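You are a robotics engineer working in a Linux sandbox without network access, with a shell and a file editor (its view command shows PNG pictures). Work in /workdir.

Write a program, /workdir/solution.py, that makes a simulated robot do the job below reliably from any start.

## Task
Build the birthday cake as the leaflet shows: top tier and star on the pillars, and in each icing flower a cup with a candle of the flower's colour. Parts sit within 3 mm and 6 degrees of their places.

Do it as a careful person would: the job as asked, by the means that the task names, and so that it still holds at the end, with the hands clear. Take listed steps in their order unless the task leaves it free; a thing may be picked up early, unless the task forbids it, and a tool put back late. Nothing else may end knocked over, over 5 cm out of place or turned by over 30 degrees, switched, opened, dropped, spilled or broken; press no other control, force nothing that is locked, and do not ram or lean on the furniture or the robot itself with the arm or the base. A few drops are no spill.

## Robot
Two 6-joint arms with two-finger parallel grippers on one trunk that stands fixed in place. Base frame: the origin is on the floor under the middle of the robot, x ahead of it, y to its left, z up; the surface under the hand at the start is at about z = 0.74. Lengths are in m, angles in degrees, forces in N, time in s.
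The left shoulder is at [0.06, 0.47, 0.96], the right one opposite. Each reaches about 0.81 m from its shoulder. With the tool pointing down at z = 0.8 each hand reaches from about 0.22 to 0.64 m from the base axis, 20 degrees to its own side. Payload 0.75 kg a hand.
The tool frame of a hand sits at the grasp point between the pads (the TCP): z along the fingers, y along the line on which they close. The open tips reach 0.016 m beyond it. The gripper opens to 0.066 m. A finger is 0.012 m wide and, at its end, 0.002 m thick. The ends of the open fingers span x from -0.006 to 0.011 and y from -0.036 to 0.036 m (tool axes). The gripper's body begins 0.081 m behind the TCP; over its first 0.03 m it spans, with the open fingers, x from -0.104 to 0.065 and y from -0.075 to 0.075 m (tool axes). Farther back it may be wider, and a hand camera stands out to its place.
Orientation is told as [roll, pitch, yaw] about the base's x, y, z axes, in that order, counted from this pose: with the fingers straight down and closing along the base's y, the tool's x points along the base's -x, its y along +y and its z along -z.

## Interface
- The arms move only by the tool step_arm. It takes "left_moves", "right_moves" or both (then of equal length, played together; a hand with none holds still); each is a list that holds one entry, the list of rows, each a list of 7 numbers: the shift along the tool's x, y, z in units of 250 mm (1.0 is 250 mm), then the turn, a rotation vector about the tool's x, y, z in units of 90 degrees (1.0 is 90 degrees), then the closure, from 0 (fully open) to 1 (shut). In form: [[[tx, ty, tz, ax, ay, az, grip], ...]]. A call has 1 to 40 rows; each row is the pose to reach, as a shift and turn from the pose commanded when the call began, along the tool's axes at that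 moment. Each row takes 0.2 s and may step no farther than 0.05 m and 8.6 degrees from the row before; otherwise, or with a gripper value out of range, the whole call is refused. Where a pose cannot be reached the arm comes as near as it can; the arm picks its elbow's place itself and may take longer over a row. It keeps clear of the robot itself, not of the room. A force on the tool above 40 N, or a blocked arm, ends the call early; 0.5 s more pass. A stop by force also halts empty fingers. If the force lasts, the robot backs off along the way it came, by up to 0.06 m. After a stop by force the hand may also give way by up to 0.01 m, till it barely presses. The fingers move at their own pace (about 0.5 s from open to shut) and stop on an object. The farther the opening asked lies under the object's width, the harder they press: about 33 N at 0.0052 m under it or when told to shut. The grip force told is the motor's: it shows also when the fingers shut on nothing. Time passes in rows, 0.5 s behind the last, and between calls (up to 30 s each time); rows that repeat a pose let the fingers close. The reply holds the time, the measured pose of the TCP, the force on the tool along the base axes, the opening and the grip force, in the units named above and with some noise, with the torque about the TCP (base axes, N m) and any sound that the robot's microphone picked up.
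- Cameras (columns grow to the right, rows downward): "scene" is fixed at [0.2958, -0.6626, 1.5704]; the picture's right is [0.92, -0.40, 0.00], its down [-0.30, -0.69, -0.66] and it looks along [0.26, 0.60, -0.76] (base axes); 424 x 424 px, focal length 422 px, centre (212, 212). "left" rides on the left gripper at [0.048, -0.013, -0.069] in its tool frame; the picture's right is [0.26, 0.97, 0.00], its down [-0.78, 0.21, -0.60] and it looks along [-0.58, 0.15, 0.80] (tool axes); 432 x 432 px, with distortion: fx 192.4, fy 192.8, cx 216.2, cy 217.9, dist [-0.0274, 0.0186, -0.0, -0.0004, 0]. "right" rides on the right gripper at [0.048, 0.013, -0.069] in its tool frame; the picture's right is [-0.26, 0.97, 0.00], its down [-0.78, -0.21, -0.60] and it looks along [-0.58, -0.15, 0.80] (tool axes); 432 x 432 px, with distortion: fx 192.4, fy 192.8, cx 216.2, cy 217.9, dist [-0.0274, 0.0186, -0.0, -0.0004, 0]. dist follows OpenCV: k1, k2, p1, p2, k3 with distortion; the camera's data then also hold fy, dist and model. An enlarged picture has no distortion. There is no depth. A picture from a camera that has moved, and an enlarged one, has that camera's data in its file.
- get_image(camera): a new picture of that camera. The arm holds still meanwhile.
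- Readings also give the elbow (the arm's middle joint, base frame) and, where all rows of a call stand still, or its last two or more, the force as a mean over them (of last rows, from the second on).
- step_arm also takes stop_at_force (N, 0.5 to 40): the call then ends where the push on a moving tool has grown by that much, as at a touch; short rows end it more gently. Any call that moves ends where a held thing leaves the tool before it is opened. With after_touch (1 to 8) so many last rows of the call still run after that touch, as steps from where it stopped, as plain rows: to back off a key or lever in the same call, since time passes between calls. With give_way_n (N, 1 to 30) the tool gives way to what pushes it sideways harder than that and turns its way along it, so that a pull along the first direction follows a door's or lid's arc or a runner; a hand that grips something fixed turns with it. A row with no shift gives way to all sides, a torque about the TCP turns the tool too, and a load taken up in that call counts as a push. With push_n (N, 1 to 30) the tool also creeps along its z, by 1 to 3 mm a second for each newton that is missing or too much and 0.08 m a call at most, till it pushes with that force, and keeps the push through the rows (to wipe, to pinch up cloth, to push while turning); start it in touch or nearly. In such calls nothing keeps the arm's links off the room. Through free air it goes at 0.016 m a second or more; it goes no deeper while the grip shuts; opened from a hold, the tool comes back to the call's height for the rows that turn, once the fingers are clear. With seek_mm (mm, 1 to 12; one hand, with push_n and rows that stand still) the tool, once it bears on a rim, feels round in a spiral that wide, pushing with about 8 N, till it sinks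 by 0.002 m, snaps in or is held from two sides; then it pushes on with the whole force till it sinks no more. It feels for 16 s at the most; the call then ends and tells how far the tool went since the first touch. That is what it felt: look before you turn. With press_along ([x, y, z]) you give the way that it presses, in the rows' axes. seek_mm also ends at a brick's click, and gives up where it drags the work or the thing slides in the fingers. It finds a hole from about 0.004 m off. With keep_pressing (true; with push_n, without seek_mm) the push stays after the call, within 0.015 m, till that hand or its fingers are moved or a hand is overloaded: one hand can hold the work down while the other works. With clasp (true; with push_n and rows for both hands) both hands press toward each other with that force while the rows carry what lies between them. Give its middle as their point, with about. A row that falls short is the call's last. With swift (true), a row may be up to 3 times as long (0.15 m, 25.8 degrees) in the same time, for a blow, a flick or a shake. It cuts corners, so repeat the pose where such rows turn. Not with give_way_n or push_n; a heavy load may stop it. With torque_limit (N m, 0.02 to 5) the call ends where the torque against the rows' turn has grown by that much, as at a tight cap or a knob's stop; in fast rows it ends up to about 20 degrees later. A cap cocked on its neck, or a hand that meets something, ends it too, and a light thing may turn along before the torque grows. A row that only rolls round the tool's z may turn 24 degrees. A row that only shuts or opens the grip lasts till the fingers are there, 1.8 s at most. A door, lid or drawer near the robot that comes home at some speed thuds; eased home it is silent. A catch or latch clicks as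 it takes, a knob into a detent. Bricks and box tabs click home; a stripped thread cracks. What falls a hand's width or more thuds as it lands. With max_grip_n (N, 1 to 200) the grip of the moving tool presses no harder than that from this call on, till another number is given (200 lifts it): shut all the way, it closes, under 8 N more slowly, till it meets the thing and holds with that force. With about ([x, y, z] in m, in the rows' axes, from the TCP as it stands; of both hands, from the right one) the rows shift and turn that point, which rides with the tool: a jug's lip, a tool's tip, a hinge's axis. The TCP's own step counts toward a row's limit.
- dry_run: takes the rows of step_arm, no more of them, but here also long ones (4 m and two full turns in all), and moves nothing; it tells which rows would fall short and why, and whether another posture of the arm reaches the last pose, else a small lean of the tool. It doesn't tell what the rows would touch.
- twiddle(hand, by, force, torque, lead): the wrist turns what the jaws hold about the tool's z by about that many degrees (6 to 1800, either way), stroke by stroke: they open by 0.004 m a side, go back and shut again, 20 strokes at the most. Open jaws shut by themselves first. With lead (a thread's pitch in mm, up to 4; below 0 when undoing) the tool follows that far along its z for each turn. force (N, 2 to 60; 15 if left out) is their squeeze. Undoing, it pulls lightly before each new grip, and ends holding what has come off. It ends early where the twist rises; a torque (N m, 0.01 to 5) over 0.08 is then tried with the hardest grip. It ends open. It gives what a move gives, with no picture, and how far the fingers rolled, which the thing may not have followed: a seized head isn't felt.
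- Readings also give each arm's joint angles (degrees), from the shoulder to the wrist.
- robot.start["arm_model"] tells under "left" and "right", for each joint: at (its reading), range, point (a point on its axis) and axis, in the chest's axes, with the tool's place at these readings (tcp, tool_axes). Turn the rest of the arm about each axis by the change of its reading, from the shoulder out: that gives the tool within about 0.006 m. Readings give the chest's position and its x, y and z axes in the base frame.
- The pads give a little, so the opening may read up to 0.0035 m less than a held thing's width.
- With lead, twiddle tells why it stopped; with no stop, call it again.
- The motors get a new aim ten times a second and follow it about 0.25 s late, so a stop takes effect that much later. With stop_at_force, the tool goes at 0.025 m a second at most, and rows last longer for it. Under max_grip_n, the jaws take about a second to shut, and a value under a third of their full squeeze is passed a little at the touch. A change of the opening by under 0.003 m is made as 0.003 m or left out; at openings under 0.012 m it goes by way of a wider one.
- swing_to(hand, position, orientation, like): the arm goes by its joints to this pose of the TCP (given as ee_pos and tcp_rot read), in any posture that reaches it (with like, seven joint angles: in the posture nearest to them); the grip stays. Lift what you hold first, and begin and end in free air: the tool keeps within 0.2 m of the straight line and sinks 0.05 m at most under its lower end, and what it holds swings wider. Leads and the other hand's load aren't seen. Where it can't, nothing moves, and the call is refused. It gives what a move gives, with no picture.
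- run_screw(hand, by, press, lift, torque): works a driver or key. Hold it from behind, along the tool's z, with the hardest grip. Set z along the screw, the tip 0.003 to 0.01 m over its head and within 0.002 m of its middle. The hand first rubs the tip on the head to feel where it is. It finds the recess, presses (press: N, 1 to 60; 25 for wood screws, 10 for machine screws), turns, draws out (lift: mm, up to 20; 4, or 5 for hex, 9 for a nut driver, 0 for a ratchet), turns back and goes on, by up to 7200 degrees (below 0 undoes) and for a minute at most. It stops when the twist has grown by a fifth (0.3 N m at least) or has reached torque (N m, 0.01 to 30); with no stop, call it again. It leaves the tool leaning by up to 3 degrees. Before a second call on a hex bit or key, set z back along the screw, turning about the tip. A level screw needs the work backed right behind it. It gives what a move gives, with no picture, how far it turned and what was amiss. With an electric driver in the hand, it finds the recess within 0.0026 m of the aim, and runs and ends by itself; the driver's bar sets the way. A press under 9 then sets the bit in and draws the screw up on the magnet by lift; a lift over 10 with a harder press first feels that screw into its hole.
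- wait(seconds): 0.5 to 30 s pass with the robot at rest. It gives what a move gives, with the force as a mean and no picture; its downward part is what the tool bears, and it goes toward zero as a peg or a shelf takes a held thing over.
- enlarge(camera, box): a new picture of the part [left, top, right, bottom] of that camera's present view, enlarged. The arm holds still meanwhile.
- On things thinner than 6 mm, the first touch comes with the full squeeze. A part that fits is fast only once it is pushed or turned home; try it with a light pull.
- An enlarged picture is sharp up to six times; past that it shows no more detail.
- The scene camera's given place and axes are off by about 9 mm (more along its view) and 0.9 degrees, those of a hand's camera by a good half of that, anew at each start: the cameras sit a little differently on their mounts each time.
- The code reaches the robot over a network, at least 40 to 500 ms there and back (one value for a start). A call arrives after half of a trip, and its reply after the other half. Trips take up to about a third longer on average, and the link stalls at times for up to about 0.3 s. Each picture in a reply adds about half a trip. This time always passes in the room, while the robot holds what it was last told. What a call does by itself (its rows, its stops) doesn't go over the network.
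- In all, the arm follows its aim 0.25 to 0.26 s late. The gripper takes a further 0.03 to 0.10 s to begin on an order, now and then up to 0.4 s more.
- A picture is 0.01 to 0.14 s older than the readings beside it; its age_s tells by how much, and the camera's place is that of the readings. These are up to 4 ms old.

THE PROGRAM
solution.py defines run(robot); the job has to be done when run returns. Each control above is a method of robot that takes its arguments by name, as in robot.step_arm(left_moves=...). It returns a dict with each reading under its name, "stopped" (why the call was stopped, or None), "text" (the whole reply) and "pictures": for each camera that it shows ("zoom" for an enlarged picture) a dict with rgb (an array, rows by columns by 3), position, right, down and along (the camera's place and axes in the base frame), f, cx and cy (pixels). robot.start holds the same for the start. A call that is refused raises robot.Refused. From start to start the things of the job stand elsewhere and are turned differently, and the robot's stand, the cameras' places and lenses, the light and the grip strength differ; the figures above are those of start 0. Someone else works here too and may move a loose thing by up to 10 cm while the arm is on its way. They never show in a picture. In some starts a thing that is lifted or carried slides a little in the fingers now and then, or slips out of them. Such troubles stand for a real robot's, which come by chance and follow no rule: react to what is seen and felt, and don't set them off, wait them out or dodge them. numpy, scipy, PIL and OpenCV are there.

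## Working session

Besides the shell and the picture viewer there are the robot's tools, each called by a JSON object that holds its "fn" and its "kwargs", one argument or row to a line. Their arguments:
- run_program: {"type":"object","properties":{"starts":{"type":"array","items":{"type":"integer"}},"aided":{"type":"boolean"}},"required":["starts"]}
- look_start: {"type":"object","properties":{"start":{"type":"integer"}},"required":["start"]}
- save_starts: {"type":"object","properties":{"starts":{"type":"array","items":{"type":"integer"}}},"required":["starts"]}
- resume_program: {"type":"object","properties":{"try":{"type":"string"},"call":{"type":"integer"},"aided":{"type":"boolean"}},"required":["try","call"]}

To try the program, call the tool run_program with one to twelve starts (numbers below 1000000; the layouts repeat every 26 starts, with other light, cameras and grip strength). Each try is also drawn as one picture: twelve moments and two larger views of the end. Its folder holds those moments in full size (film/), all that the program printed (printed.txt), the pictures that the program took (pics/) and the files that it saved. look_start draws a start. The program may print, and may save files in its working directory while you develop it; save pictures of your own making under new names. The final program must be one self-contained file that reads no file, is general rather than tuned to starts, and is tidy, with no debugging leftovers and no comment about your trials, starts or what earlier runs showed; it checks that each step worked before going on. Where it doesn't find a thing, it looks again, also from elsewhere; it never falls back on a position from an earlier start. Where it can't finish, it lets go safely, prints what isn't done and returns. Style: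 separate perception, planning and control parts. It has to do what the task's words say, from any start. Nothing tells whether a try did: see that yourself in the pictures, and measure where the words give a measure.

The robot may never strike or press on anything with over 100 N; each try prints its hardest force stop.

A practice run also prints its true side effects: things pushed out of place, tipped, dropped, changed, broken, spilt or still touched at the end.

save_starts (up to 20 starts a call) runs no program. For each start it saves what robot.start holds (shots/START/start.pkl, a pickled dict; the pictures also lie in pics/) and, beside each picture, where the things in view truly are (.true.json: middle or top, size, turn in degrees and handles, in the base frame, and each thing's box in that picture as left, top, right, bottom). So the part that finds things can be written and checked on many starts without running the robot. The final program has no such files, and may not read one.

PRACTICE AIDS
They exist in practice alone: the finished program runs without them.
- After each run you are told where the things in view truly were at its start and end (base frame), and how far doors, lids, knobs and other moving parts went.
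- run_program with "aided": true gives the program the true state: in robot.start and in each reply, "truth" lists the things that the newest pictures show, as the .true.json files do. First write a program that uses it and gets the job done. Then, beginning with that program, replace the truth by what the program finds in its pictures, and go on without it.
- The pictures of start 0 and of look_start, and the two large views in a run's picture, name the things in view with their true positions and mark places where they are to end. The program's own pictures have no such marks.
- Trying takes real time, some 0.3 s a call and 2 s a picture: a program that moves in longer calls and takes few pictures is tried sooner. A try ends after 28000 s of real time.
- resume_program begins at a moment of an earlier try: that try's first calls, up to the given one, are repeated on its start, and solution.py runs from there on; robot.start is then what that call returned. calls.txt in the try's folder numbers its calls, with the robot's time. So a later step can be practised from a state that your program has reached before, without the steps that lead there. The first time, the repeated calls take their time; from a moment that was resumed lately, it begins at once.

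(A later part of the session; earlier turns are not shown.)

```bash
cd /workdir; cat src/b_models.py
```

```text
# ======================================================================================
# Models of the things (dimensions are written in millimetres)
# ======================================================================================

TABLE_Z, BOARD_TOP, CAKE_TOP = 0.74, 0.76, 0.822
FOIL_RADIUS, FOIL_TOP = 0.105, 0.752
FLOWER_COLOURS = ("pink", "blue", "yellow") * 2
FLOWERS = apply(turn(Z, np.arange(6) * 60 * DEG), 66 * MM * X)
PILLAR_HOLES = np.array([[26, 26, 0], [-26, 26, 0], [-26, -26, 0], [26, -26, 0]]) * MM


class Section:
    """Signed distance to a plane polygon, from a table."""

    def __init__(self, polygon):
        self.cell = max(0.1 * MM, np.ptp(polygon, axis=0).max() / 700)
        self.low, self.high = polygon.min(0) - 15 * MM, polygon.max(0) + 15 * MM
        mask = np.zeros(((self.high - self.low) / self.cell).astype(int)[::-1] + 2, np.uint8)
        cv2.fillPoly(mask, [np.rint((polygon - self.low) / self.cell).astype(np.int32)], 1)
        outside, inside = (cv2.distanceTransform(m, cv2.DIST_L2, 5) for m in (1 - mask, mask))
        self.table = (outside - np.maximum(inside - 1, 0)) * self.cell

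    def __call__(self, a, b):
        a_in, b_in = np.clip(a, self.low[0], self.high[0]), np.clip(b, self.low[1], self.high[1])
        cells = [((v - low) / self.cell + 0.5).astype(int) for v, low in zip((a_in, b_in), self.low)]
        return self.table[cells[1], cells[0]] + np.hypot(a - a_in, b - b_in)


def sampled(curve, spacing):
    """Evenly spaced points of a polyline, with its direction at each."""
    run = np.r_[0, np.cumsum(length(np.diff(curve, axis=0)))]
    count = max(1, int(round(run[-1] / spacing)))
    at = (np.arange(count) + 0.5) * run[-1] / count
    piece = np.searchsorted(run, at) - 1
    along = unit(curve[piece + 1] - curve[piece])
    return curve[piece] + along * (at - run[piece])[:, None], along


def circle(radius, centre=(0.0, 0.0, 0.0)):
    return apply(turn(Z, np.linspace(0, 2 * np.pi, 73)), radius * X) + centre


def rosette(lobes, distance, radius, phase=0.0):
    """Closed outline of a ring of overlapping discs."""
    angle = np.linspace(0, 2 * np.pi, lobes * 12 + 1)
    off = wrap(angle, 2 * np.pi / lobes)
    reach = distance * np.cos(off) + np.sqrt(radius ** 2 - (distance * np.sin(off)) ** 2)
    return apply(turn(Z, angle + phase), X) * reach[:, None]


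class Lathe:
    """A solid of revolution about z. Profile rows: radius, height, and 1 where an edge shows."""

    def __init__(self, profile):
        self.profile = np.array(profile, float)[:, :2] * MM
        self.curves = [circle(r, z * Z) for (r, z), row in zip(self.profile, profile) if row[2]]
        self.section = Section(np.vstack([self.profile, self.profile[::-1] * [-1, 1]]))
        self.corners = np.vstack([circle(r, z * Z)[::3] for r, z in self.profile])

    def distance(self, points):
        return self.section(np.hypot(points[..., 0], points[..., 1]), points[..., 2])

    def outlines(self, eye):
        """The lines along which the curved faces turn away from an eye."""
        lines = []
        for (r0, z0), (r1, z1) in zip(self.profile, self.profile[1:]):
            if z1 - z0 > 1.5 * MM:
                cosine = (r0 + (r1 - r0) * (eye[2] - z0) / (z1 - z0)) / (length(eye[:2]) + 1e-9)
                if abs(cosine) < 0.9:
                    for angle in bearing(eye) + np.arccos(cosine) * np.array([-1, 1]):
                        out = np.array([np.cos(angle), np.sin(angle), 0])
                        lines.append(np.array([r0 * out + z0 * Z, r1 * out + z1 * Z]))
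        return lines


class Prism:
    """A polygon in the xy plane of a frame, drawn out along its z from low to high."""

    def __init__(self, polygon, low, high, frame=np.eye(4)):
        polygon, self.low, self.high = np.array(polygon, float) * MM, low * MM, high * MM
        self.section, self.inward = Section(polygon), inverse(frame)
        ring = np.c_[np.vstack([polygon, polygon[:1]]), np.zeros(len(polygon) + 1)]
        faces = [apply(frame, ring + z * Z) for z in (self.low, self.high)]
        self.curves = faces + ([np.array(p) for p in zip(*faces)][1:] if len(polygon) < 12 else [])
        self.corners = np.vstack(faces)

    def distance(self, points):
        p = apply(self.inward, points)
        across = self.section(p[..., 0], p[..., 1])
        along = np.maximum(self.low - p[..., 2], p[..., 2] - self.high)
        return (np.hypot(np.maximum(across, 0), np.maximum(along, 0))
                + np.minimum(np.maximum(across, along), 0))

    def outlines(self, eye):
        return []


class Shape:
    """Solids that make up a thing, and the curves that show on it as edges in a picture."""

    def __init__(self, solids, spacing, marks=(), marks_only=False):
        self.solids, self.spacing, self.marks_only = solids, spacing * MM, marks_only
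        curves = list(marks) + [c for s in solids for c in s.curves if not marks_only]
        self.fixed_edges = [sampled(c, self.spacing) for c in curves]
        self.corners = np.vstack([s.corners for s in solids])
        self.centre = (self.corners.min(0) + self.corners.max(0)) / 2
        self.radius = length(self.corners - self.centre).max()

    def distance(self, points):
        return np.min([s.distance(points) for s in self.solids], axis=0)

    def core(self):
        """Balls that fill the shape along its z axis: their centres and radii."""
        low, high = self.corners[:, 2].min(), self.corners[:, 2].max()
        centres = np.outer(np.linspace(low, high, int((high - low) / 0.008) + 2), Z)
        return centres, np.maximum(-self.distance(centres), 0)

    def edges(self, eye):
        """Points on the edges and their directions, for an eye given in the shape's frame."""
        lines = [] if self.marks_only else [l for s in self.solids for l in s.outlines(eye)]
        edges = self.fixed_edges + [sampled(l, self.spacing / 1.5) for l in lines]
        return np.vstack([e[0] for e in edges]), np.vstack([e[1] for e in edges])


UPRIGHT = turn(X, np.pi / 2)    # a prism's polygon in the xz plane

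# A part's origin is the point of its axis that comes to lie on the surface that bears it.
CAKE = Shape(
    [Lathe([(0, -82, 0), (105, -82, 0), (105, -70, 0), (92, -70, 0), (92, -35, 0), (87, -33, 0),
            (87, 4, 0), (81, 4, 0), (79, 0, 0), (0, 0, 0)])], 2.0,
    [rosette(6, 7.4 * MM, 5.5 * MM) + f for f in FLOWERS] + [circle(2.3 * MM, f) for f in FLOWERS]
    + [circle(4.2 * MM, h) for h in PILLAR_HOLES], marks_only=True)
ICING = Shape([Lathe([(0, -82, 0), (96, -82, 0), (96, -33, 0), (91, -31, 0), (91, 6, 0), (0, 6, 0)])], 2.0)
PILLAR = Shape([Lathe([
    (0, -36, 0), (1.5, -36, 0), (3.8, -30, 0), (3.8, 0, 0), (10, 0, 1), (10, 3, 1), (7, 6, 1), (7, 44, 0),
    (9, 47, 0), (9, 50, 1), (3.5, 50, 1), (3.5, 54, 0), (2, 57, 1), (0, 57, 0)])], 1.5)
CUP = Shape([Lathe([
    (0, -15.6, 0), (0.7, -15.4, 1), (2, -12, 0), (2, 0, 0), (6, 0, 1), (7, 1, 0), (7, 12, 0), (8, 14.5, 0),
    (8, 15, 1), (5.8, 15, 1), (3.3, 12.5, 1), (3.3, 3, 0), (0, 3, 0)])], 1.0)
CANDLE = Shape([Lathe([
    (0, 0, 0), (3, 0, 1), (3, 56, 0), (1, 60, 1), (0.4, 60, 0), (0.4, 65, 0), (0, 65, 0)])], 1.2)
PLATE = Shape(
    [Prism(rosette(16, 34.5, 14.5)[:-1, :2], 0, 3.5),
     Lathe([(0, 3.5, 0), (6, 3.5, 1), (6, 24.5, 0), (3.5, 28.5, 1), (0, 28.5, 0)])], 2.0,
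    [circle(4.5 * MM, h + 3.5 * MM * Z) for h in PILLAR_HOLES])
TIER = Shape([Lathe([
    (0, 0, 0), (29, 0, 0), (29.3, 2.2, 1), (29.3, 12, 1), (29, 12, 0), (29, 46, 1), (28.3, 46, 0), (28.6, 47.2, 0),
    (28, 48.5, 0), (26.3, 49.2, 0), (24.6, 48.5, 0), (24, 47.2, 0), (24.3, 46, 0), (2.3, 46, 1), (2.3, 30, 0),
    (0, 30, 0)])], 2.0)
STAR = Shape(
    [Prism([(r * np.sin(k * np.pi / 5), 27 + r * np.cos(k * np.pi / 5))
            for k, r in enumerate([19.7, 8.6] * 5)], -2.5, 2.5, UPRIGHT),
     Lathe([(0, -15, 0), (1, -15, 0), (2, -11, 0), (2, 19, 0), (0, 19, 0)])], 1.2)
BOARD = Shape([Prism([(-110, -140), (110, -140), (110, 140), (-110, 140)], -20, 0)], 5.0)
LEAFLET = Shape([Prism([(-96.5, 0), (96.5, 0), (0, 265)], -210, 210, UPRIGHT)], 8.0)


class Finger:
    """A tapered finger in the tool frame, with its pad in the plane y = 0 and its back at +y."""

    HEIGHTS = np.array([-71, -45, -30, -20, 0, 16]) * MM
    X_LOW = np.array([-23, -27, -20, -15.5, -6.5, 0]) * MM
    X_HIGH = np.array([23, 29, 21, 18.5, 12.5, 8.5]) * MM
    THICKNESS = np.array([32, 28, 22, 17.5, 8, 2]) * MM
    curves = ()

    def __init__(self):
        heights = np.r_[16:-9:-3, -13:-72:-5] * MM
        self.corners = np.vstack([self.section(z) for z in heights])

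    def section(self, z):
        """Points round the finger at a height."""
        low, high, thickness = self.limits(z)
        faces = [[x, y, z] for x in np.linspace(low, high, 4 if z > -0.02 else 7) for y in (0, thickness)]
        flanks = [[x, y, z] for x in (low, high) for y in np.linspace(0, thickness, int(thickness / 0.008) + 2)[1:-1]]
        return np.array(faces + flanks)

    def limits(self, z):
        return [np.interp(z, self.HEIGHTS, v) for v in (self.X_LOW, self.X_HIGH, self.THICKNESS)]

    def distance(self, points):
        x, y, z = np.moveaxis(points, -1, 0)
        low, high, thickness = self.limits(z)
        bevel = 0.45 * (x - self.X_HIGH[-1]) - 0.9 * y
        return np.max([low - x, x - high, -y, y - thickness, bevel,
                       z - self.HEIGHTS[-1], self.HEIGHTS[0] - z], axis=0)


class Box:
    curves = ()

    def __init__(self, *spans):
        self.low, self.high = np.array(spans, float).T * MM
        rulers = [np.linspace(a, b, min(12, int((b - a) / 0.016) + 2)) for a, b in zip(self.low, self.high)]
        points = np.stack(combinations(*rulers), -1)
        self.corners = points[self.distance(points) > -1e-6]

    def distance(self, points):
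        beyond = np.maximum(self.low - points, points - self.high)
        return length(np.maximum(beyond, 0)) + np.minimum(beyond.max(-1), 0)


FINGER = Shape([Finger()], 1.0)
PALM = Shape([Box((-23, 23), (-76, 76), (-97, -71)), Box((23, 66), (-26, 26), (-93, -66)),
              Box((-40, 13), (-62, 62), (-132, -97)), Box((-105, -50), (-32, 32), (-137, -95)),
              Box((-38, 38), (-38, 38), (-230, -132))], 1.0)
LINK = Shape([Box((-45, 45), (-45, 45), (-30, 330))], 1.0)
STAND = Shape([Box((-300, 171), (-640, 640), (770, 833))]
              + [Box((-10, 192), span, (831, 853)) for span in ((380, 560), (-560, -380))]
              + [Box((-10, 130), span, (838, 1000)) for span in ((400, 540), (-540, -400))], 1.0)
TABLE = Shape([Box((100, 1500), (-1200, 1200), (440, 740))], 1.0)
LOW_THINGS = Shape([Box((170, 1200), (-800, 800), (700, 860))], 1.0)    # room for all but the leaflet
BACKDROP = Shape([Box((130, 730), (-800, 800), (700, 1030))], 1.0)      # for that, behind the cake
NEAR_CAKE = Shape([Box((-170, 170), (-170, 170), (-120, 150))], 1.0)    # for a cake that has been moved
MIRROR = np.diag([1.0, -1.0, 1.0, 1.0])


class Thing:
    """Something in the room: a shape at a pose."""

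    def __init__(self, name, shape, pose):
        self.name, self.shape, self.pose = name, shape, pose

    @property
    def centre(self):
        return apply(self.pose, self.shape.centre)


ROBOT_BODY = Thing("stand", STAND, np.eye(4))


def clearance(things, points, limit=0.03):
    """Distance from each point to the nearest of the things, up to a limit; negative inside."""
    flat = points.reshape(-1, 3)
    nearest = np.full(len(flat), limit)
    low, high = flat.min(0, initial=np.inf) - limit, flat.max(0, initial=-np.inf) + limit
    for thing in things:
        centre, radius = thing.centre, thing.shape.radius
        if (centre + radius < low).any() or (centre - radius > high).any():
            continue
        near = np.flatnonzero(np.abs(flat[:, 2] - centre[2]) < radius + limit)
        near = near[np.abs(flat[near, 1] - centre[1]) < radius + limit]
        near = near[np.abs(flat[near, 0] - centre[0]) < radius + limit]
        if len(near):
            local = apply(np.linalg.inv(thing.pose), flat[near])
            nearest[near] = np.minimum(nearest[near], thing.shape.distance(local))
    return nearest.reshape(points.shape[:-1])


def resting(height, lean=0):
    """A part's pose over the point of a surface on which it rests."""
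    return shift(height * MM * Z) @ turn(Y, lean * DEG)


FULL_OPENING = 0.066
PAD_X = 4 * MM    # the middle of the pads, beside the TCP
PADS = np.array([PAD_X, 0, 10 * MM])
SIDES = np.arange(0, 360, 10) * DEG


def finger_poses(tool, opening):
    return [tool @ side @ shift(Y * opening / 2) for side in (np.eye(4), MIRROR)]


class Grip:
    """A way to hold a part: tool poses in its frame, and the widths shut on it and open round it."""

    def __init__(self, shape, poses, width, opening, cost=0.0, sides=SIDES):
        self.shape, self.poses, self.cost, self.sides = shape, poses, cost, sides
        self.width, self.opening = width * MM, opening * MM

    def is_met_at(self, opening, leeway=0.0):
        """Whether shut fingers at an opening hold the part; the pads give a little."""
        least = max(self.width * (1 - leeway) - 4 * MM, 0.7 * MM)
        return least < opening < self.width * (1 + leeway) + 0.7 * MM

    def grasps(self):
        """The poses at which the pads close on the part (rows), from each of its sides (columns)."""
        fits = np.ones(len(self.poses), bool)
        for fingers in finger_poses(self.poses, self.width + 0.9 * MM):
            fits &= self.shape.distance(apply(fingers, FINGER.corners)).min(-1) > 0
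            fits &= FINGER.distance(apply(np.linalg.inv(fingers), self.shape.corners)).min(-1) > 0
        return turn(Z, self.sides) @ self.poses[fits, None]


def across(*holds):
    """Tool poses that close across a part's axis; a hold is a height on it and a reach along the fingers."""
    attitudes = tool_attitude(0.0, np.arange(-180, 180, 5) * DEG)
    return np.concatenate([shift(height * MM * Z) @ attitudes @ shift(-PAD_X * X - reach * MM * Z)
                           for height, reach in holds])


def endwise(height, off_axis):
    """Tool poses that close along a part's axis, at a height and some way off the axis."""
    swing, spin = combinations(np.arange(-60, 61, 15) * DEG, [np.pi / 2, -np.pi / 2])
    return (shift(MM * (height * Z + off_axis * X)) @ tool_attitude(np.pi + swing, np.pi / 2, spin)
            @ shift(-PAD_X * X - 13 * MM * Z))


class Kind:
    """A sort of part: its shape and look, how it is held, and how it rests."""

    def __init__(self, shape, depth, look, in_hole, stances, grips, other_grips=(), symmetry=0, squeeze=200):
        self.shape, self.look, self.squeeze = shape, look, squeeze    # look: a colour, and points of it
        self.depth = depth * MM                                       # how far it is in when it sits
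        self.rise = self.depth + (0.03 if shape is CANDLE else 0.02)  # how high the hand comes and goes
        self.middle = shape.corners[:, 2].max() / 2 * Z               # of what shows when it sits
        self.tip = shape.corners[:, 2].min() * Z                      # what goes in first
        self.in_hole, self.stances = in_hole, stances                 # in a board's hole; on a surface
        self.grips = [Grip(shape, *grip) for grip in grips]
        self.other_grips = [Grip(shape, *grip) for grip in other_grips]    # only to lay it elsewhere
        self.symmetry = symmetry                                      # equal turns; 0 for a round part
        self.rolls = shape in (PILLAR, CANDLE)                        # far, once it is laid down

    @property
    def watched(self):
        """Points over the seated part's pose that a second camera should see while it is put in."""
        if self.in_hole is None:
            return np.array([self.shape.centre + (self.rise + 0.3 * self.shape.radius) * Z])
        return on_axis(5, 15, 30) + self.depth * Z + self.tip


def on_axis(*heights):
    return np.outer(heights, Z) * MM


KINDS = {
    "pillar": Kind(
        PILLAR, 36, ("white speck", on_axis(3, 25, 47, 50)), resting(19), [resting(10, 91)],
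        [(across((22, 9), (30, 9)), 14, 26)], [(across((-14, 12)), 7.6, 16, 0.5), (across((42, 13)), 14, 26, 0.3)]),
    "cup": Kind(
        CUP, 15, ("white speck", on_axis(3, 8, 13)), resting(0), [resting(7, 86), resting(15, 180)],
        [(across((8, 12), (9, 13.5)), 16, 24)],
        [(across((-8, 12), (-8, 13.5)), 4, 12, 0.4), (endwise(7.5, 5.5), 15, 23, 0.5),
         (endwise(7.5, 7.5), 15, 23, 1.0), (endwise(7.5, 9), 15, 23, 2.0)]),
    "plate": Kind(
        PLATE, 7, ("white", circle(43 * MM, 4 * MM * Z)[:-1:6]), None, [resting(0)],
        [(across((16, 9)), 12, 20)], symmetry=4),
    "tier": Kind(
        TIER, 25, ("pale", circle(20 * MM, 46 * MM * Z)[:-1:9]), None, [resting(0), resting(29.3, 90)],
        [(across((30, 4)), 58, 66)], squeeze=4),
    "star": Kind(
        STAR, 15, ("gold speck", on_axis(22, 27, 33)), resting(-2), [shift(2.5 * MM * Z) @ UPRIGHT],
        [(across((27, 8)), 5, 13, 0.0, SIDES[::18]),
         (turn(Z, np.pi / 2) @ across((33, 10), (33, 14.5)), 37.5, 46, 0.6, SIDES[::18])], symmetry=2),
    "candle": Kind(
        CANDLE, 12, ("{} speck", on_axis(22, 29, 36, 44, 53)), resting(-17), [resting(3, 90)],
        [(across((38, 9), (46, 9)), 6, 14), (across((32, 11), (50, 14)), 6, 14, 0.4)],
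        [(across((24, 13), (51, 13)), 6, 14)]),
}


class Part(Thing):
    def __init__(self, name, pose, colour=None):
        super().__init__(name, KINDS[name].shape, pose)
        self.kind, self.colour, self.was_laid = KINDS[name], colour, False
        self.snags = 0    # how often it would not come out of its hole


class Place:
    """Where a part belongs, in the cake's frame, and the place of the part that takes it up."""

    def __init__(self, name, position, colour=None, support=None):
        self.name, self.kind, self.colour, self.support = name, KINDS[name], colour, support
        self.local, self.part, self.given_up = shift(position), None, False

    def takes(self, other):
        """Whether a part, or the part of another place, is of the sort that belongs here."""
        return (other.name, other.colour) == (self.name, self.colour)

    def __str__(self):
        return f"{self.colour} {self.name}" if self.colour else self.name


class World:
    """What is known of the table: the cake with its places, the fixtures and the loose parts."""

    def __init__(self):
        self.cake, self.cake_home = Thing("cake", CAKE, None), None
        self.table, self.table_edge = Thing("table", TABLE, np.eye(4)), None
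        self.fixtures = [ROBOT_BODY]
        self.loose, self.lost = [], []
        self.failures = []    # tool poses at which some work has failed
        self.backdrop = []    # room that may hold the leaflet, till that is found
        cups = [Place("cup", flower) for flower in FLOWERS]
        plate = Place("plate", 50 * MM * Z)
        tier = Place("tier", 53.5 * MM * Z, support=plate)
        candles = [Place("candle", flower + 3 * MM * Z, colour, cup)
                   for flower, colour, cup in zip(FLOWERS, FLOWER_COLOURS, cups)]
        self.steps = [    # the leaflet's steps, in its order
            [Place("pillar", hole) for hole in PILLAR_HOLES], cups, [plate], [tier],
            [Place("star", 99.5 * MM * Z, support=tier)], candles[0::3], candles[1::3], candles[2::3]]
        self.places = [place for step in self.steps for place in step]

    def move_cake(self, pose):
        for part in self.on_cake():
            part.pose = pose @ inverse(self.cake.pose) @ part.pose
        self.cake.pose = pose

    def cake_is_home(self):
        return length(self.cake.pose[:3, 3] - self.cake_home) < 0.03

    def seat(self, place):
        """Where a part belongs now: over the axis of the part that takes it up, if there is one."""
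        pose = self.cake.pose @ place.local
        if place.support and place.support.part:
            mouth = place.local[2, 3] - place.support.local[2, 3] + place.kind.depth
            pose[:2, 3] = apply(place.support.part.pose, mouth * Z)[:2]
        return pose

    def is_seat(self, place, pose, reach=2.5 * MM):
        """Whether a pose of a place's part is within what the task allows, with a margin."""
        symmetry = place.kind.symmetry
        off = difference(pose, self.seat(place))[:3]
        twisted = wrap(yaw_of(pose) - yaw_of(self.cake.pose), 2 * np.pi / symmetry) if symmetry else 0.0
        LOG('sits', off / MM, float(lean_of(pose) / DEG), float(twisted / DEG))
        return length(off) < reach and max(lean_of(pose), abs(twisted)) < 5.5 * DEG

    def vacate(self, place):
        """Empties a place; a part that its part bore counts as lost."""
        for above in self.places:
            if above.support is place and above.part:
                self.lost.append(above.part)
                self.vacate(above)
        place.part = None

    def give_up(self, place):
        """Leaves a place empty for good, and those that rest on it."""
        place.given_up = True
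        for above in self.places:
            if above.support is place or (place.name, above.name) == ("pillar", "plate"):
                self.give_up(above)

    def open_places(self):
        """The places to be filled in the first step that has any."""
        return first_answer([place for place in step if not (place.part or place.given_up)]
                            for step in self.steps) or []

    def around(self, without=(), cake=None):
        """Everything that may be in the way, with the cake and its parts at another pose if given."""
        change = np.eye(4) if cake is None else cake @ inverse(self.cake.pose)
        moved = [self.cake] + self.on_cake() if cake is not None else []
        return [Thing(thing.name, thing.shape, change @ thing.pose) if thing in moved else thing
                for thing in [self.table] + self.things() if thing not in without]

    def seated(self):
        return [place.part for place in self.places if place.part]

    def on_cake(self):
        return self.seated() + [part for part in self.loose if part.centre[2] > CAKE_TOP]

    def named(self, *names):
        return [thing for thing in self.things() if thing.name in names]

    def parts_for(self, place):
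        """The loose parts that belong in a place, but for those that are stuck fast."""
        return [part for part in self.loose if place.takes(part) and part.snags < 3]

    def missing(self, place):
        """How many of the parts that belong in places like this one are not known."""
        empty = [other for other in self.places if not other.part]
        return sum(map(place.takes, empty)) - sum(map(place.takes, self.loose))

    def things(self):
        cake = [] if self.cake.pose is None else [self.cake]
        return self.fixtures + cake + self.seated() + self.loose
```

```bash
cd /workdir; cat src/f_planning.py; cat dev/shim.py; cat dev/sb.sh dev/lg.sh dev/res.sh
```

```text
# ======================================================================================
# Planning: room for the arm, ways through the air, viewpoints and grasps
# ======================================================================================

def hand_things(tool, opening):
    return [Thing("palm", PALM, tool)] + [Thing("finger", FINGER, pose) for pose in finger_poses(tool, opening)]


def arm_things(arm, q=None, opening=None):
    """An arm as things that are in the way of others: as it is, or empty at a posture and opening."""
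    load = [arm.load] if arm.load and q is None else []
    q, opening = (arm.q, arm.opening) if q is None else (q, opening)
    elbow, wrist, _ = arm.kinematics.links(q + arm.kinematics.errors[:6])
    things = hand_things(arm.kinematics.tool(q), opening)
    for start, end in ((arm.kinematics.shoulder, elbow), (elbow, wrist)):
        along = turn(Z, bearing(end - start)) @ turn(Y, np.arccos(unit(end - start)[2]))
        things.append(Thing("link", LINK, shift(start) @ along))
    return things + load


def letting_go(arm, tool):
    """An arm as things, where it opens at a tool pose to let go of what it holds."""
    return arm_things(arm, arm.postures(tool), arm.grip.opening)


def hand_room(tools, obstacles, opening, limit, stride=1, load=()):
    """Free space round a hand beyond its safety margins, at each of many poses; load: points that it holds."""
    fingers = np.vstack([*(apply(pose, FINGER.corners) for pose in finger_poses(np.eye(4), opening)), *load])
    points = apply(tools, np.vstack([fingers, PALM.corners])[::stride])
    margins = np.r_[np.interp(fingers[:, 2], [-0.04, 0], [3 * MM, 1 * MM]), [7 * MM] * len(PALM.corners)]
    spare = (clearance(obstacles, points, limit + 7 * MM) - margins[::stride]).min(-1)
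    slender = [thing for thing in obstacles if thing.name in ("pillar", "star", "candle")]
    if slender:    # these may reach in between the hand's points
        centres = apply(inverse(tools), np.vstack([apply(thing.pose, thing.shape.core[0]) for thing in slender]))
        radii = np.concatenate([thing.shape.core[1] for thing in slender])
        hand = hand_things(np.eye(4), opening)
        for members, margin in ((hand[:1], 7 * MM), (hand[1:], 3 * MM)):
            spare = np.minimum(spare, (clearance(members, centres, limit + 0.015) - radii).min(-1) - margin)
    return np.minimum(spare, limit)


def room(arm, q, obstacles, opening=None, limit=0.02, stride=1):
    """Free space round the arm beyond its safety margins, at each of many joint readings.

    The hand is taken as it is, or empty at a given opening. A stride over 1 makes it a quick look.
    """
    q = np.atleast_2d(q)
    load = apply(arm.hold, arm.load.shape.edges(X)[0][::3]) if arm.load and opening is None else ()
    spare = hand_room(arm.kinematics.tool(q), obstacles, opening or arm.opening, limit, stride, load)
    told = arm.kinematics.nominal(q)    # the robot keeps clear of itself by its own reckoning
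    if ROBOT_BODY in obstacles and told[:, 0, 3].min() < 0.36:
        spare = np.minimum(spare, hand_room(told, [ROBOT_BODY], opening or arm.opening, limit, 2 * stride + 1))
    elbow, wrist, _ = arm.kinematics.links(q + arm.kinematics.errors[:6])
    forearm = elbow[:, None] + (wrist - elbow)[:, None] * np.linspace(0, 1, 7)[:, None]
    return np.minimum(spare, clearance(obstacles, forearm, limit + 0.055).min(1) - 0.055)


def travel_time(q, other):
    """A measure of the way between two postures."""
    return length((q - other) * [0.5, 0.5, 0.35, 0.2, 0.25, 0.15])


class NoWay(Trouble):
    """An arm cannot get where it should."""


def way_out(arm, q, obstacles):
    """Postures, a short step apart, in which the hand gets ever farther from what is near it."""
    directions = unit(np.stack(combinations((0, -1, 1), (0, -1, 1), (0, 1)), -1)[1:])
    way = [q]
    for step in (0.008, 0.012, 0.016, 0.02, 0.03, 0.03, 0.03):
        onward = arm.kinematics.joints(shift(step * directions) @ arm.kinematics.tool(way[-1]))
        choices = np.vstack([way[-1], onward[np.isfinite(onward[:, 0])]])
        best = room(arm, choices, obstacles, limit=0.05).argmax()
        if best == 0:
            break
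        way.append(choices[best])
    return way


def detours(arm, ends, obstacles):
    """Postures by which a way between two others may lead round obstacles."""
    kinematics, ways = arm.kinematics, [way_out(arm, q, obstacles) for q in ends]
    postures = [arm.home] + ways[0][1:] + ways[1][1:]
    for q, (up, back) in itertools.product((ways[0][-1], ways[1][-1], np.mean(ends, axis=0)),
                                           ((0.04, 0), (0.08, 0.02), (0.14, 0.06), (0.1, 0.14))):
        retreat = up * Z - back * apply(turn(Z, q[0]), X)
        postures.append(kinematics.joints(shift(retreat) @ kinematics.tool(q)))
    postures += [np.r_[arm.home[:3], q[3:]] for q in ends] + [np.r_[q[0], arm.home[1:]] for q in ends]
    return [q for q in postures if np.isfinite(q).all()]


def route(arm, goal, obstacles, margin=0.015):
    """Postures through which the arm gets to a goal, moving evenly by its joints.

    Near an end that has less room than the margin, the way needs only to gain room steadily.
    """
    kinematics, ends = arm.kinematics, np.array([arm.q, goal])
    if room(arm, goal, obstacles) < -6 * MM:
        raise NoWay(f"no room for the {arm.hand} arm")
    pinching = [thing for thing in obstacles if room(arm, arm.q, [thing]) < -3 * MM]
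    groups = [[thing for thing in obstacles if thing not in pinching]] + [[thing] for thing in pinching]
    spare_at_ends = [room(arm, ends, group) for group in groups]

    def is_free(a, b):
        q = np.linspace(a, b, int(travel_time(a, b) / 0.012) + 2)
        from_ends = length(kinematics.tool(q)[:, None, :3, 3] - kinematics.tool(ends)[:, :3, 3])
        needed = [np.minimum((spare - 2 * MM + 0.15 * from_ends).min(1), margin) for spare in spare_at_ends]
        return (kinematics.allows(q) | (from_ends[:, 0] < 0.15)).all() and all(
            (room(arm, q[first::4], group) >= least[first::4]).all()
            for first in range(min(4, len(q))) for group, least in zip(groups, needed))

    if is_free(*ends):
        return [goal]
    nodes = [*ends, *detours(arm, ends, obstacles)]
    reached, offers = set(), [(0.0, 0, [])]
    while offers:
        offers.sort(key=lambda offer: -offer[0] - 1.5 * travel_time(nodes[offer[1]], goal))
        cost, node, way = offers.pop()
        if node in reached or (way and not is_free(nodes[way[-1]], nodes[node])):
            continue
        if node == 1:
            return [nodes[n] for n in way[1:]] + [goal]
        reached.add(node)
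        offers += [(cost + 0.03 + travel_time(nodes[node], q), n, way + [node])
                   for n, q in enumerate(nodes) if n not in reached]
    raise NoWay(f"no free way for the {arm.hand} arm")


def viewpoints(arm, target, distances, off_axis=8 * DEG):
    """Postures from which the camera has a point in view beyond the fingertips, and its places."""
    kinematics = arm.kinematics
    heading, tilt, spin, distance = combinations(
        np.arange(0, 360, 20) * DEG, np.array([5, 20, 35, 50, 65]) * DEG,
        np.arange(0, 360, 45) * DEG, distances)
    attitude = tool_attitude(heading, tilt, spin)
    eye = kinematics.eye()[:3, 3]
    sight = Z * np.cos(off_axis) - unit(eye * [1, 1, 0]) * np.sin(off_axis)
    eyes = target - apply(attitude, sight) * distance[:, None]
    q = kinematics.joints(shift(eyes - apply(attitude, eye)) @ attitude)
    good = np.isfinite(q[:, 0]) & (q[:, 2] > 30 * DEG) & (q[:, 4] > 22 * DEG)
    return q[good], eyes[good]


def first_with_room(arm, q, cost, obstacles, margin=0.015):
    """The indices of the postures that have room, the cheapest first."""
    order = np.argsort(cost)[:np.isfinite(cost).sum()]
    for batch in np.array_split(order, len(order) // 16 + 1):
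        if len(batch):
            yield from batch[room(arm, q[batch], obstacles) >= margin]


def good_viewpoints(arm, points, distances, steepness, obstacles, scenery, other_eyes=()):
    """Near postures from which points show at a slope, and not as they do from other eyes; the best first."""
    target = points.mean(0)
    q, eyes = viewpoints(arm, target, distances)
    sights = unit(eyes - target)
    rays = points[:, None] + unit(eyes[:, None] - points)[:, :, None] * np.geomspace(0.004, 0.13, 16)[:, None]
    hidden = (clearance(scenery, rays, 0.002).min(2) < 0.001).mean(1)
    cost = travel_time(q, arm.q) + 4 * hidden + 2 * np.maximum(0, np.abs(sights[:, 2] - steepness) - 0.1)
    cost += 3 * (length(eyes - target) - min(distances))
    for eye in other_eyes:
        cost += 4 * np.maximum(0, np.abs(sights @ unit(eye - target)) - 0.5)
    return (q[index] for index in first_with_room(arm, q, cost, obstacles))


def covering_viewpoints(arm, middle, spread, distances, obstacles, count):
    """Viewpoints that between them show a square of the table steeply and from several sides."""
    points = middle + offset_grid(spread, spread / 5)
    q = np.vstack([viewpoints(arm, target, distances, 22 * DEG)[0]
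                   for target in middle + offset_grid(spread / 2, spread / 2)])
    cameras = arm.kinematics.tool(q) @ arm.kinematics.eye()
    eyes, (across, down, depth) = cameras[:, :3, 3], np.moveaxis(apply(inverse(cameras), points), -1, 0)
    sights = eyes[:, None] - points
    worth = unit(sights)[..., 2] ** 3 * np.minimum(max(distances) / length(sights), 1)
    worth *= (np.abs(across) < depth) & (down > -depth) & (down < -0.15 * depth)
    need, fresh, chosen = np.ones(len(points)), np.ones(len(q)), []
    for _ in range(count):
        best = next(first_with_room(arm, q, -fresh * (worth @ need), obstacles), None)
        if best is not None:
            chosen.append(q[best])
            need *= 1 - 0.6 * worth[best]
            fresh *= 1 - np.exp(-(length(eyes - eyes[best]) / (0.35 * min(distances))) ** 2)
    return short_tour(arm.q, chosen)


def short_tour(start, postures):
    tour, postures = [start], list(postures)
    while postures:
        tour.append(postures.pop(int(np.argmin(travel_time(np.array(postures), tour[-1])))))
    return tour[1:]


def varied_viewpoints(arm, target, obstacles, count):
    """Viewpoints in postures that differ as much as possible."""
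    q, eyes = viewpoints(arm, target, (0.19, 0.26), 16 * DEG)
    steep = unit(eyes - target)[:, 2] > 0.6
    chosen = [arm.q]
    for _ in range(count):
        apart = length((q[:, None] - np.array(chosen)) * [2, 2, 1.5, 1, 1.5, 0.5]).min(1)
        best = next(first_with_room(arm, q, np.where(steep, -apart, np.inf), obstacles), None)
        if best is not None:
            chosen.append(q[best])
    return short_tour(arm.q, chosen[1:])


# ---- dev shim
import pickle,time,traceback,io,sys
np.set_printoptions(precision=3,suppress=True,linewidth=200)
class Rec:
    def __init__(s,robot): s.r=robot; s.start=robot.start; s.Refused=robot.Refused; s.log=[]; s.n=0; s.truth=list(robot.start.get('truth',[])); s.t=0; s.real=0; s.marks=[]
    def __getattr__(s,name):
        def f(**k):
            t=time.time()
            try: r=getattr(s.r,name)(**k)
            except s.Refused as e: s.log.append(dict(name=name,args=k,refused=str(e))); raise
            s.real+=time.time()-t; s.t=r.get('t',s.t)
            if r.get('pictures'): s.n+=1
            if r.get('truth'): s.truth=r['truth']
            small={**r,'pictures':{c:{**p,'rgb':s.n} for c,p in r.get('pictures',{}).items()}}
            if r.get('stopped') or 'sound' in r.get('text','') or 'hear' in r.get('text',''): print('   !',len(s.log)+1,name,r.get('stopped'),[l for l in r['text'].split('\n') if 'left_' not in l and 'right_' not in l and 'chest' not in l][1:])
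            s.log.append(dict(name=name,args=k,reply=small,dt=time.time()-t)); return r
        return f
_NAMED={id(v):k for k,v in list(globals().items()) if isinstance(v,Shape)}; _NAMED.update({id(v):'KINDS:'+k for k,v in KINDS.items()})
class _P(pickle.Pickler):
    def persistent_id(s,o):
        if id(o) in _NAMED: return _NAMED[id(o)]
        if isinstance(o,np.ndarray) and o.shape==(432,432,3): return 'BLANK'
        if isinstance(o,type) and globals().get(o.__name__) is o: return o.__name__
        if type(o).__name__ in('Rec','Replay'): return 'REC'
class _U(pickle.Unpickler):
    def persistent_load(s,k): return np.zeros((432,432,3),np.uint8) if k=='BLANK' else KINDS[k[6:]] if k.startswith('KINDS:') else globals().get(k,STAND)
Place.given_up=False; Part.snags=0; Job.pusher=None; Job.passes=0; Arm.balance=None; View.balance=np.ones(3); World.table_edge=None; World.backdrop=[]; Pilot.zones=[]
def dumps(o): b=io.BytesIO(); _P(b).dump(o); return b.getvalue()
def loads(b): return _U(io.BytesIO(b)).load()
REC=None
def mark(tag,o=None): REC.marks.append((len(REC.log),tag,dumps(o)))
def dev(main):
    def run(robot):
        global REC
        REC=Rec(robot); t=time.time(); c=time.process_time(); out=sys.stdout; sys.stdout=buf=io.StringIO()
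        try: main(REC)
        except Exception: print(traceback.format_exc()[-1500:])
        sys.stdout=out; open('full.txt','w').write(buf.getvalue()); print(''.join(l for l in buf.getvalue().splitlines(True) if l.startswith(('#','   !','Traceback')) or 'Error' in l)[-200:])
        print(f'calls {len(REC.log)} pics {REC.n} sim {REC.t:.0f} real {time.time()-t:.0f} in calls {REC.real:.0f}')
        pickle.dump(dict(start={**robot.start,'pictures':{c:{**p,'rgb':0} for c,p in robot.start.get('pictures',{}).items()}},log=REC.log,marks=REC.marks),open('rec.pkl','wb'))
    return run
def resumed(robot,d,tag,index=0):
    r=pickle.load(open(f'/workdir/runs/{d}/rec.pkl','rb')); job=loads([m for m in r['marks'] if m[1]==tag][index][2]); job.rig.robot=robot
    setjob(job); return job,r
def alltruth(r):
    out=[]
    for l in [r['start']]+[l.get('reply',{}) for l in r['log']]:
        for t in l.get('truth',[]) or []:
            if not any(o['name']==t['name'] and np.linalg.norm(np.subtract(o['centre'],t['centre']))<.004 for o in out): out.append(t)
    return out
def truthframe(job,T):
    c=[t for t in T if 'iced' in t['name']][0]; P=job.world.cake.pose; yaw=yaw_of(P)+wrap(c['yaw']*DEG-yaw_of(P),np.pi)
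    return P@inverse(planar(*c['centre'][:2],CAKE_TOP,yaw))
def slim(v):
    import copy
    w=copy.copy(v); w.rgb=w.smooth=None; return w
def LOG(tag,*a,extra=()):
    if REC is None: return
    out=[]
    for x in a:
        if isinstance(x,View): mark('view',(tag,slim(x),[Thing(t.name,t.shape,t.pose) for t in JOB.world.things()+list(extra)+[r.load for r in JOB.rig.arms if r.load]]))
        elif isinstance(x,Guess): out.append(f'[{x.score:.2f}/{x.seen:.0f}]')
        elif isinstance(x,np.ndarray) and x.shape==(6,) and not tag.startswith('down'): out.append(' '.join(f'{v:.1f}' for v in x[:3]/MM)+' / '+' '.join(f'{v:.1f}' for v in x[3:]/DEG)+';')
        elif isinstance(x,np.ndarray): out.append(' '.join(f'{v:.1f}' for v in x.ravel())+';')
        elif isinstance(x,float): out.append(f'{x:.4g}' if abs(x)<.1 else f'{x:.2f}')
        else: out.append(str(x))
    if tag.startswith('  '): print(tag.strip()[0]+':',*out,end=' ')
    elif out: print(len(REC.log),tag,*out)
def setjob(j):
    global JOB; JOB=j
_picture=Rig.picture
def _pic(self,*a,**k):
    v=_picture(self,*a,**k); v.n=REC.n; return v
Rig.picture=_pic
def CHECKPOINT(tag):
    if REC is not None: mark(tag,JOB); print(f'@{len(REC.log)}',end=' ')
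#!/bin/bash
# setbacks of a run batch, grouped
for d in /workdir/runs/$1_start${2:-*}; do echo "== ${d##*start}: $(grep -a SETBACK $d/full.txt | sed 's/.*[^0-9]\([0-9]*\) SETBACK/\1/; s/ SETBACK//; s/\(.\{70\}\).*/\1/' | awk '{n=$1; $1=""; if($0==p){c++} else {if(p!="")printf "%s%s%s;", f,p,(c>1?" x"c:""); p=$0;f=n;c=1}} END{printf "%s%s%s", f,p,(c>1?" x"c:"")}')"; done
#!/bin/bash
# lg.sh RUN START FIRST LAST [d]  : log lines between two calls; with d also the feed steps
python3 - "$@" <<'P'
import sys,re
run,start,a,b=sys.argv[1],sys.argv[2],int(sys.argv[3]),int(sys.argv[4])
for l in open(f'/workdir/runs/{int(run):03d}_start{start}/full.txt'):
    if l.startswith(('Setback','   !')): continue
    s=re.sub(r'(d: [^;]*; [0-9.e-]* |c: [^;]*; )','',l) if len(sys.argv)<6 else l
    m=re.search(r'(\d+) [a-zA-Z]',re.sub(r'^(@\d+ |[a-z]: [^;]*; ([0-9.e-]* (?=\d+ |[a-z]:))?|f: \[[^]]*\] )*','',l))
    if m and a<=int(m[1])<=b: print(re.sub(r'-0\.0\b','0',s).replace('0.0 ','0 ').replace('0.0;','0;')[:420].rstrip())
P
#!/bin/bash
cd /workdir/dev; (echo "RUN,CALL,NSTEPS='$1',$2,$3"; cat xr.py) > x0.py; ./build.sh x0.py
```

```bash
cd /workdir; dev/sb.sh 046 143; dev/lg.sh 46 143 640 900 d | cut -c1-600 | head -90
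```

```text
== 143: 399 a cup slipped out of the fingers;469 the cup did not go in;574 a cup slipped out of the fingers;729 a cup has shifted;734 a cup is no longer where it was;785 a cup sticks in its hole;801 a cup could not be taken;823 the arm was stopped: stopped in row 2 (left hand): the held thing;831 a cup is no longer where it was;1000 the cake could not be pushed;1074 a cup has shifted;1087 a cup could not be taken x6;1424 a candle is no longer where it was x3;1698 a candle could not be taken;1774 a candle is no longer where it was x2
641 measure [0.88/207] 0 0 -0.3 / 0.4 -0.4 0.3; [0.92/136] 0.1 -0.6 0.8 / 0 0 -0.1;
641 slid -0.1 -0.3 2.9 / -6.6 3.6 0.5; doubt 0.27
645 measure [0.88/211] 0 0 0.2 / 0 -0.2 0.2; [0.91/133] 0 0.4 -0.1 / 0 0 -0.1;
645 slid -0.1 0.3 -0.4 / 0.4 -0.4 0.5; doubt 0.26
645 aligned 0 -2.0 -0.5 / 0.5 -0.2 0.6;
c: 0.1 -1.9 8.5; c: -0.6 -1.8 5.2; c: 0.5 -1.0 3.7; c: 0.3 -0.9 2.2; c: 0.4 -0.1 1.3; d: -0.7 -0.2 11.9; 0 d: -0.4 0 8.3; 0 d: -0.1 -0.1 4.5; 0 d: -0.2 0 2.8; 0.07161 d: 0.2 0.2 0.7; 0 d: 0 0.6 -0.2; 0 655 in -1.18 0.1 0.7 -1.2 / -0.2 0.5 0.3;
662 measure [0.91/250] 0.4 0.3 -0.8 / -0.3 0 1.0; [0.89/129] 0 0.1 -0.1 / 0 0 0.1;
662 sits 0.2 0.2 -0.7; 0.27 0
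@662 662 TRANSFER right cup 440.8 -72.4 829.2; HAND 417.8 12.6 1025.9; 0.86 1
668 confirm [0.92/87] -0.8 -1.0 1.0 / 0.6 0.1 0.1;
d: -0.2 0.2 10.1; 0 d: -1.1 -0.2 4.2; 0 d: -1.2 -0.9 -0.2; 0 674 gripped cup -0.7 -1.1 0.1 / -0.7 0.4 -0.2; 0.0024
u: -0.6 -1.2 1.2; 0.63 u: -0.6 -0.7 3.0; 1.63 u: -0.2 0 7.1; 1.15 u: -0.2 -0.3 11.7; 0.69 u: -0.3 -0.8 16.0; 1.68 689 offered [0.87/160] -0.9 1.3 -1.2 / 0.1 0.9 0; 0.8 0.2 -0.1;
689 meet 1.1 -0.8 0.1 / -0.5 0.9 -0.2; 0.27
d: -0.1 6.8 7.2; 0 d: 0.7 2.4 4.9; 0 d: 1.5 1.8 1.3; 0 d: 0.1 -0.4 0.1; 0 697 gripped cup -0.2 -0.5 -0.4 / -0.2 -0.7 0.4; 0.014
@700 700 TRANSFER left cup 418.1 14.1 1021.9; cup 437.1 9.3 822.2; 0.17 0
706 measure [0.83/247] 0 0 0 / 0 0 0.1; [0.96/175] 0.1 0.3 0 / 0 0 -0.1;
706 slid -0.2 0.5 -2.3 / -0.6 0.6 0.2; doubt 0.11
710 measure [0.83/244] 0 0 0 / 0 0 0.1; [0.96/179] 0 0.1 0 / 0 0 0;
710 slid -0.1 0.1 0 / 0 0.1 0.2; doubt 0.12
710 aligned 1.1 -0.9 0.1 / -0.1 0.1 0.3;
c: 1.0 -0.9 9.1; c: -0.1 -0.3 6.0; c: -0.4 0.4 2.1; d: -0.8 -0.7 13.6; 0 d: 0 -0.8 10.5; 0.04631 d: 0.2 -0.6 7.4; 0 d: 0.5 -0.9 4.3; 0 d: 0 -0.3 0.8; 0 d: 0.2 -0.4 -0.5; 0 718 in -1.50 -0.1 -0.2 -1.5 / -0.7 -1.0 0.4;
725 measure [0.89/259] -0.1 0.3 -0.4 / -0.1 -0.3 0.7; [0.94/164] 0.1 -0.1 0.2 / 0 0 0;
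725 sits -0.2 0.4 -0.7; 0.26 0
@725 725 TRANSFER left cup 345.4 345.9 745.6; HAND 423.9 -9.8 1013.1; 1.35 2
729 confirm [0.79/131] -9.1 -6.6 0.5 / -0.7 -0.2 6.7;
729 SETBACK a cup has shifted
@729 729 TRANSFER left cup 336.3 339.4 746.1; cup 502.8 18.1 822.5; 1.03 0
734 confirm [0.24/151] -0.2 0 0.1 / 0.5 0.2 3.1;
734 SETBACK a cup is no longer where it was
@765 765 TRANSFER left cup 439.6 313.4 758.5; cup 502.8 18.1 822.5; 0.28 0
769 confirm [0.96/107] -0.2 0.3 1.9 / 0.1 0.1 0.8;
d: 0.3 0.3 6.3; 0 d: 0.3 -0.1 1.9; 0 d: 0.6 -0.1 -0.4; 0 775 gripped cup 0.1 0.3 -0.5 / 0.3 -0.3 0.3; 0.0143
785 SETBACK a cup sticks in its hole
@785 785 TRANSFER left cup 439.2 314.7 760.6; cup 502.8 18.1 822.5; 0.26 0
789 confirm [0.94/107] -0.9 0 -0.3 / 0 -0.6 -9.9;
d: -1.0 0.6 10; 0 d: -0.9 0.4 4.9; 0 d: -0.1 0.1 1.8; 0 d: 0.9 -0.4 -0.5; 0 796 gripped cup 2.0 -1.4 -3.2 / 0.2 0.3 0.2; 0
801 SETBACK a cup could not be taken
816 confirm [0.94/107] -0.3 0 0.6 / 0.1 0 1.1;
d: 1.5 -0.8 8.7; 0 d: 1.4 -0.9 3.7; 0 d: 1.1 -0.3 0.8; 0 d: 0.8 -0.1 -0.4; 0    ! 823 step_arm stopped in row 2 (left hand): the held thing left the tool; the commanded pose is now the measured one ["left joints allow a turn about the tool's z of: [170.0, -170.0]", 'stopped in row 2 (left hand): the held thing left the tool; the commanded pose is now the measured one']
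823 SETBACK the arm was stopped: stopped in row 2 (left hand): the held thing left the tool; the commanded pose is now the measured one
@823 823 TRANSFER left cup 428.4 323.0 759.0; cup 502.8 18.1 822.5; 0.26 0
c: -2.7; c: -1.9; 831 confirm [0.24/107] -0.9 0.4 0.6 / -0.1 -0.1 0.3;
831 SETBACK a cup is no longer where it was
@855 855 TRANSFER left cup 415.0 330.1 757.9; cup 502.8 18.1 822.5; 0.29 0
859 confirm [0.95/107] -0.2 0 2.0 / 0.2 0 1.0;
d: 1.3 -0.8 8.2; 0 d: 0 -0.2 2.8; 0 d: -0.5 0.2 0; 0 865 gripped cup -2.4 1.8 -3.7 / 0 -0.8 -0.7; 0.014
u: -1.2 0.6 0.5; 1.49 u: -1.3 1.2 1.6; 3.49 u: 0.2 -0.3 7.3; 1.77 u: 2.2 -1.5 15.2; 0.16 u: 1.9 -0.3 22.0; 0.70 877 measure [0.86/160] 0 0 0 / -0.2 0.3 0.1; [0.93/145] -0.1 -0.4 0 / 0 0 -0.1;
877 slid 0 4.1 -1.3 / -10 1.6 0.3; doubt 0.43
885 measure [0.90/146] 0 0 0 / 0.1 0.2 0.2; [0.89/103] 0.1 0.1 -0.3 / 0 0 -0.1;
885 slid 0.1 0.1 0 / -0.7 0.8 0.2; doubt 0.41
889 measure [0.84/146] 0 0 0 / 0 0.1 0.2; [0.89/88] 0 0 0 / 0 0 0.1;
889 slid -0.3 -0.3 0.1 / 0.1 0.1 0.5; doubt 0.45
895 measure [0.60/326] 0.1 -0.2 0.2 / 0.5 1.4 0.4; [0.88/204] 0.1 0.2 -0.2 / 0 0 0;
895 slid -0.6 1.2 -1.0 / 3.2 0.9 0.8; doubt 0.13
895 aligned -0.5 0.4 2.5 / 3.2 0.8 0.6;
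```

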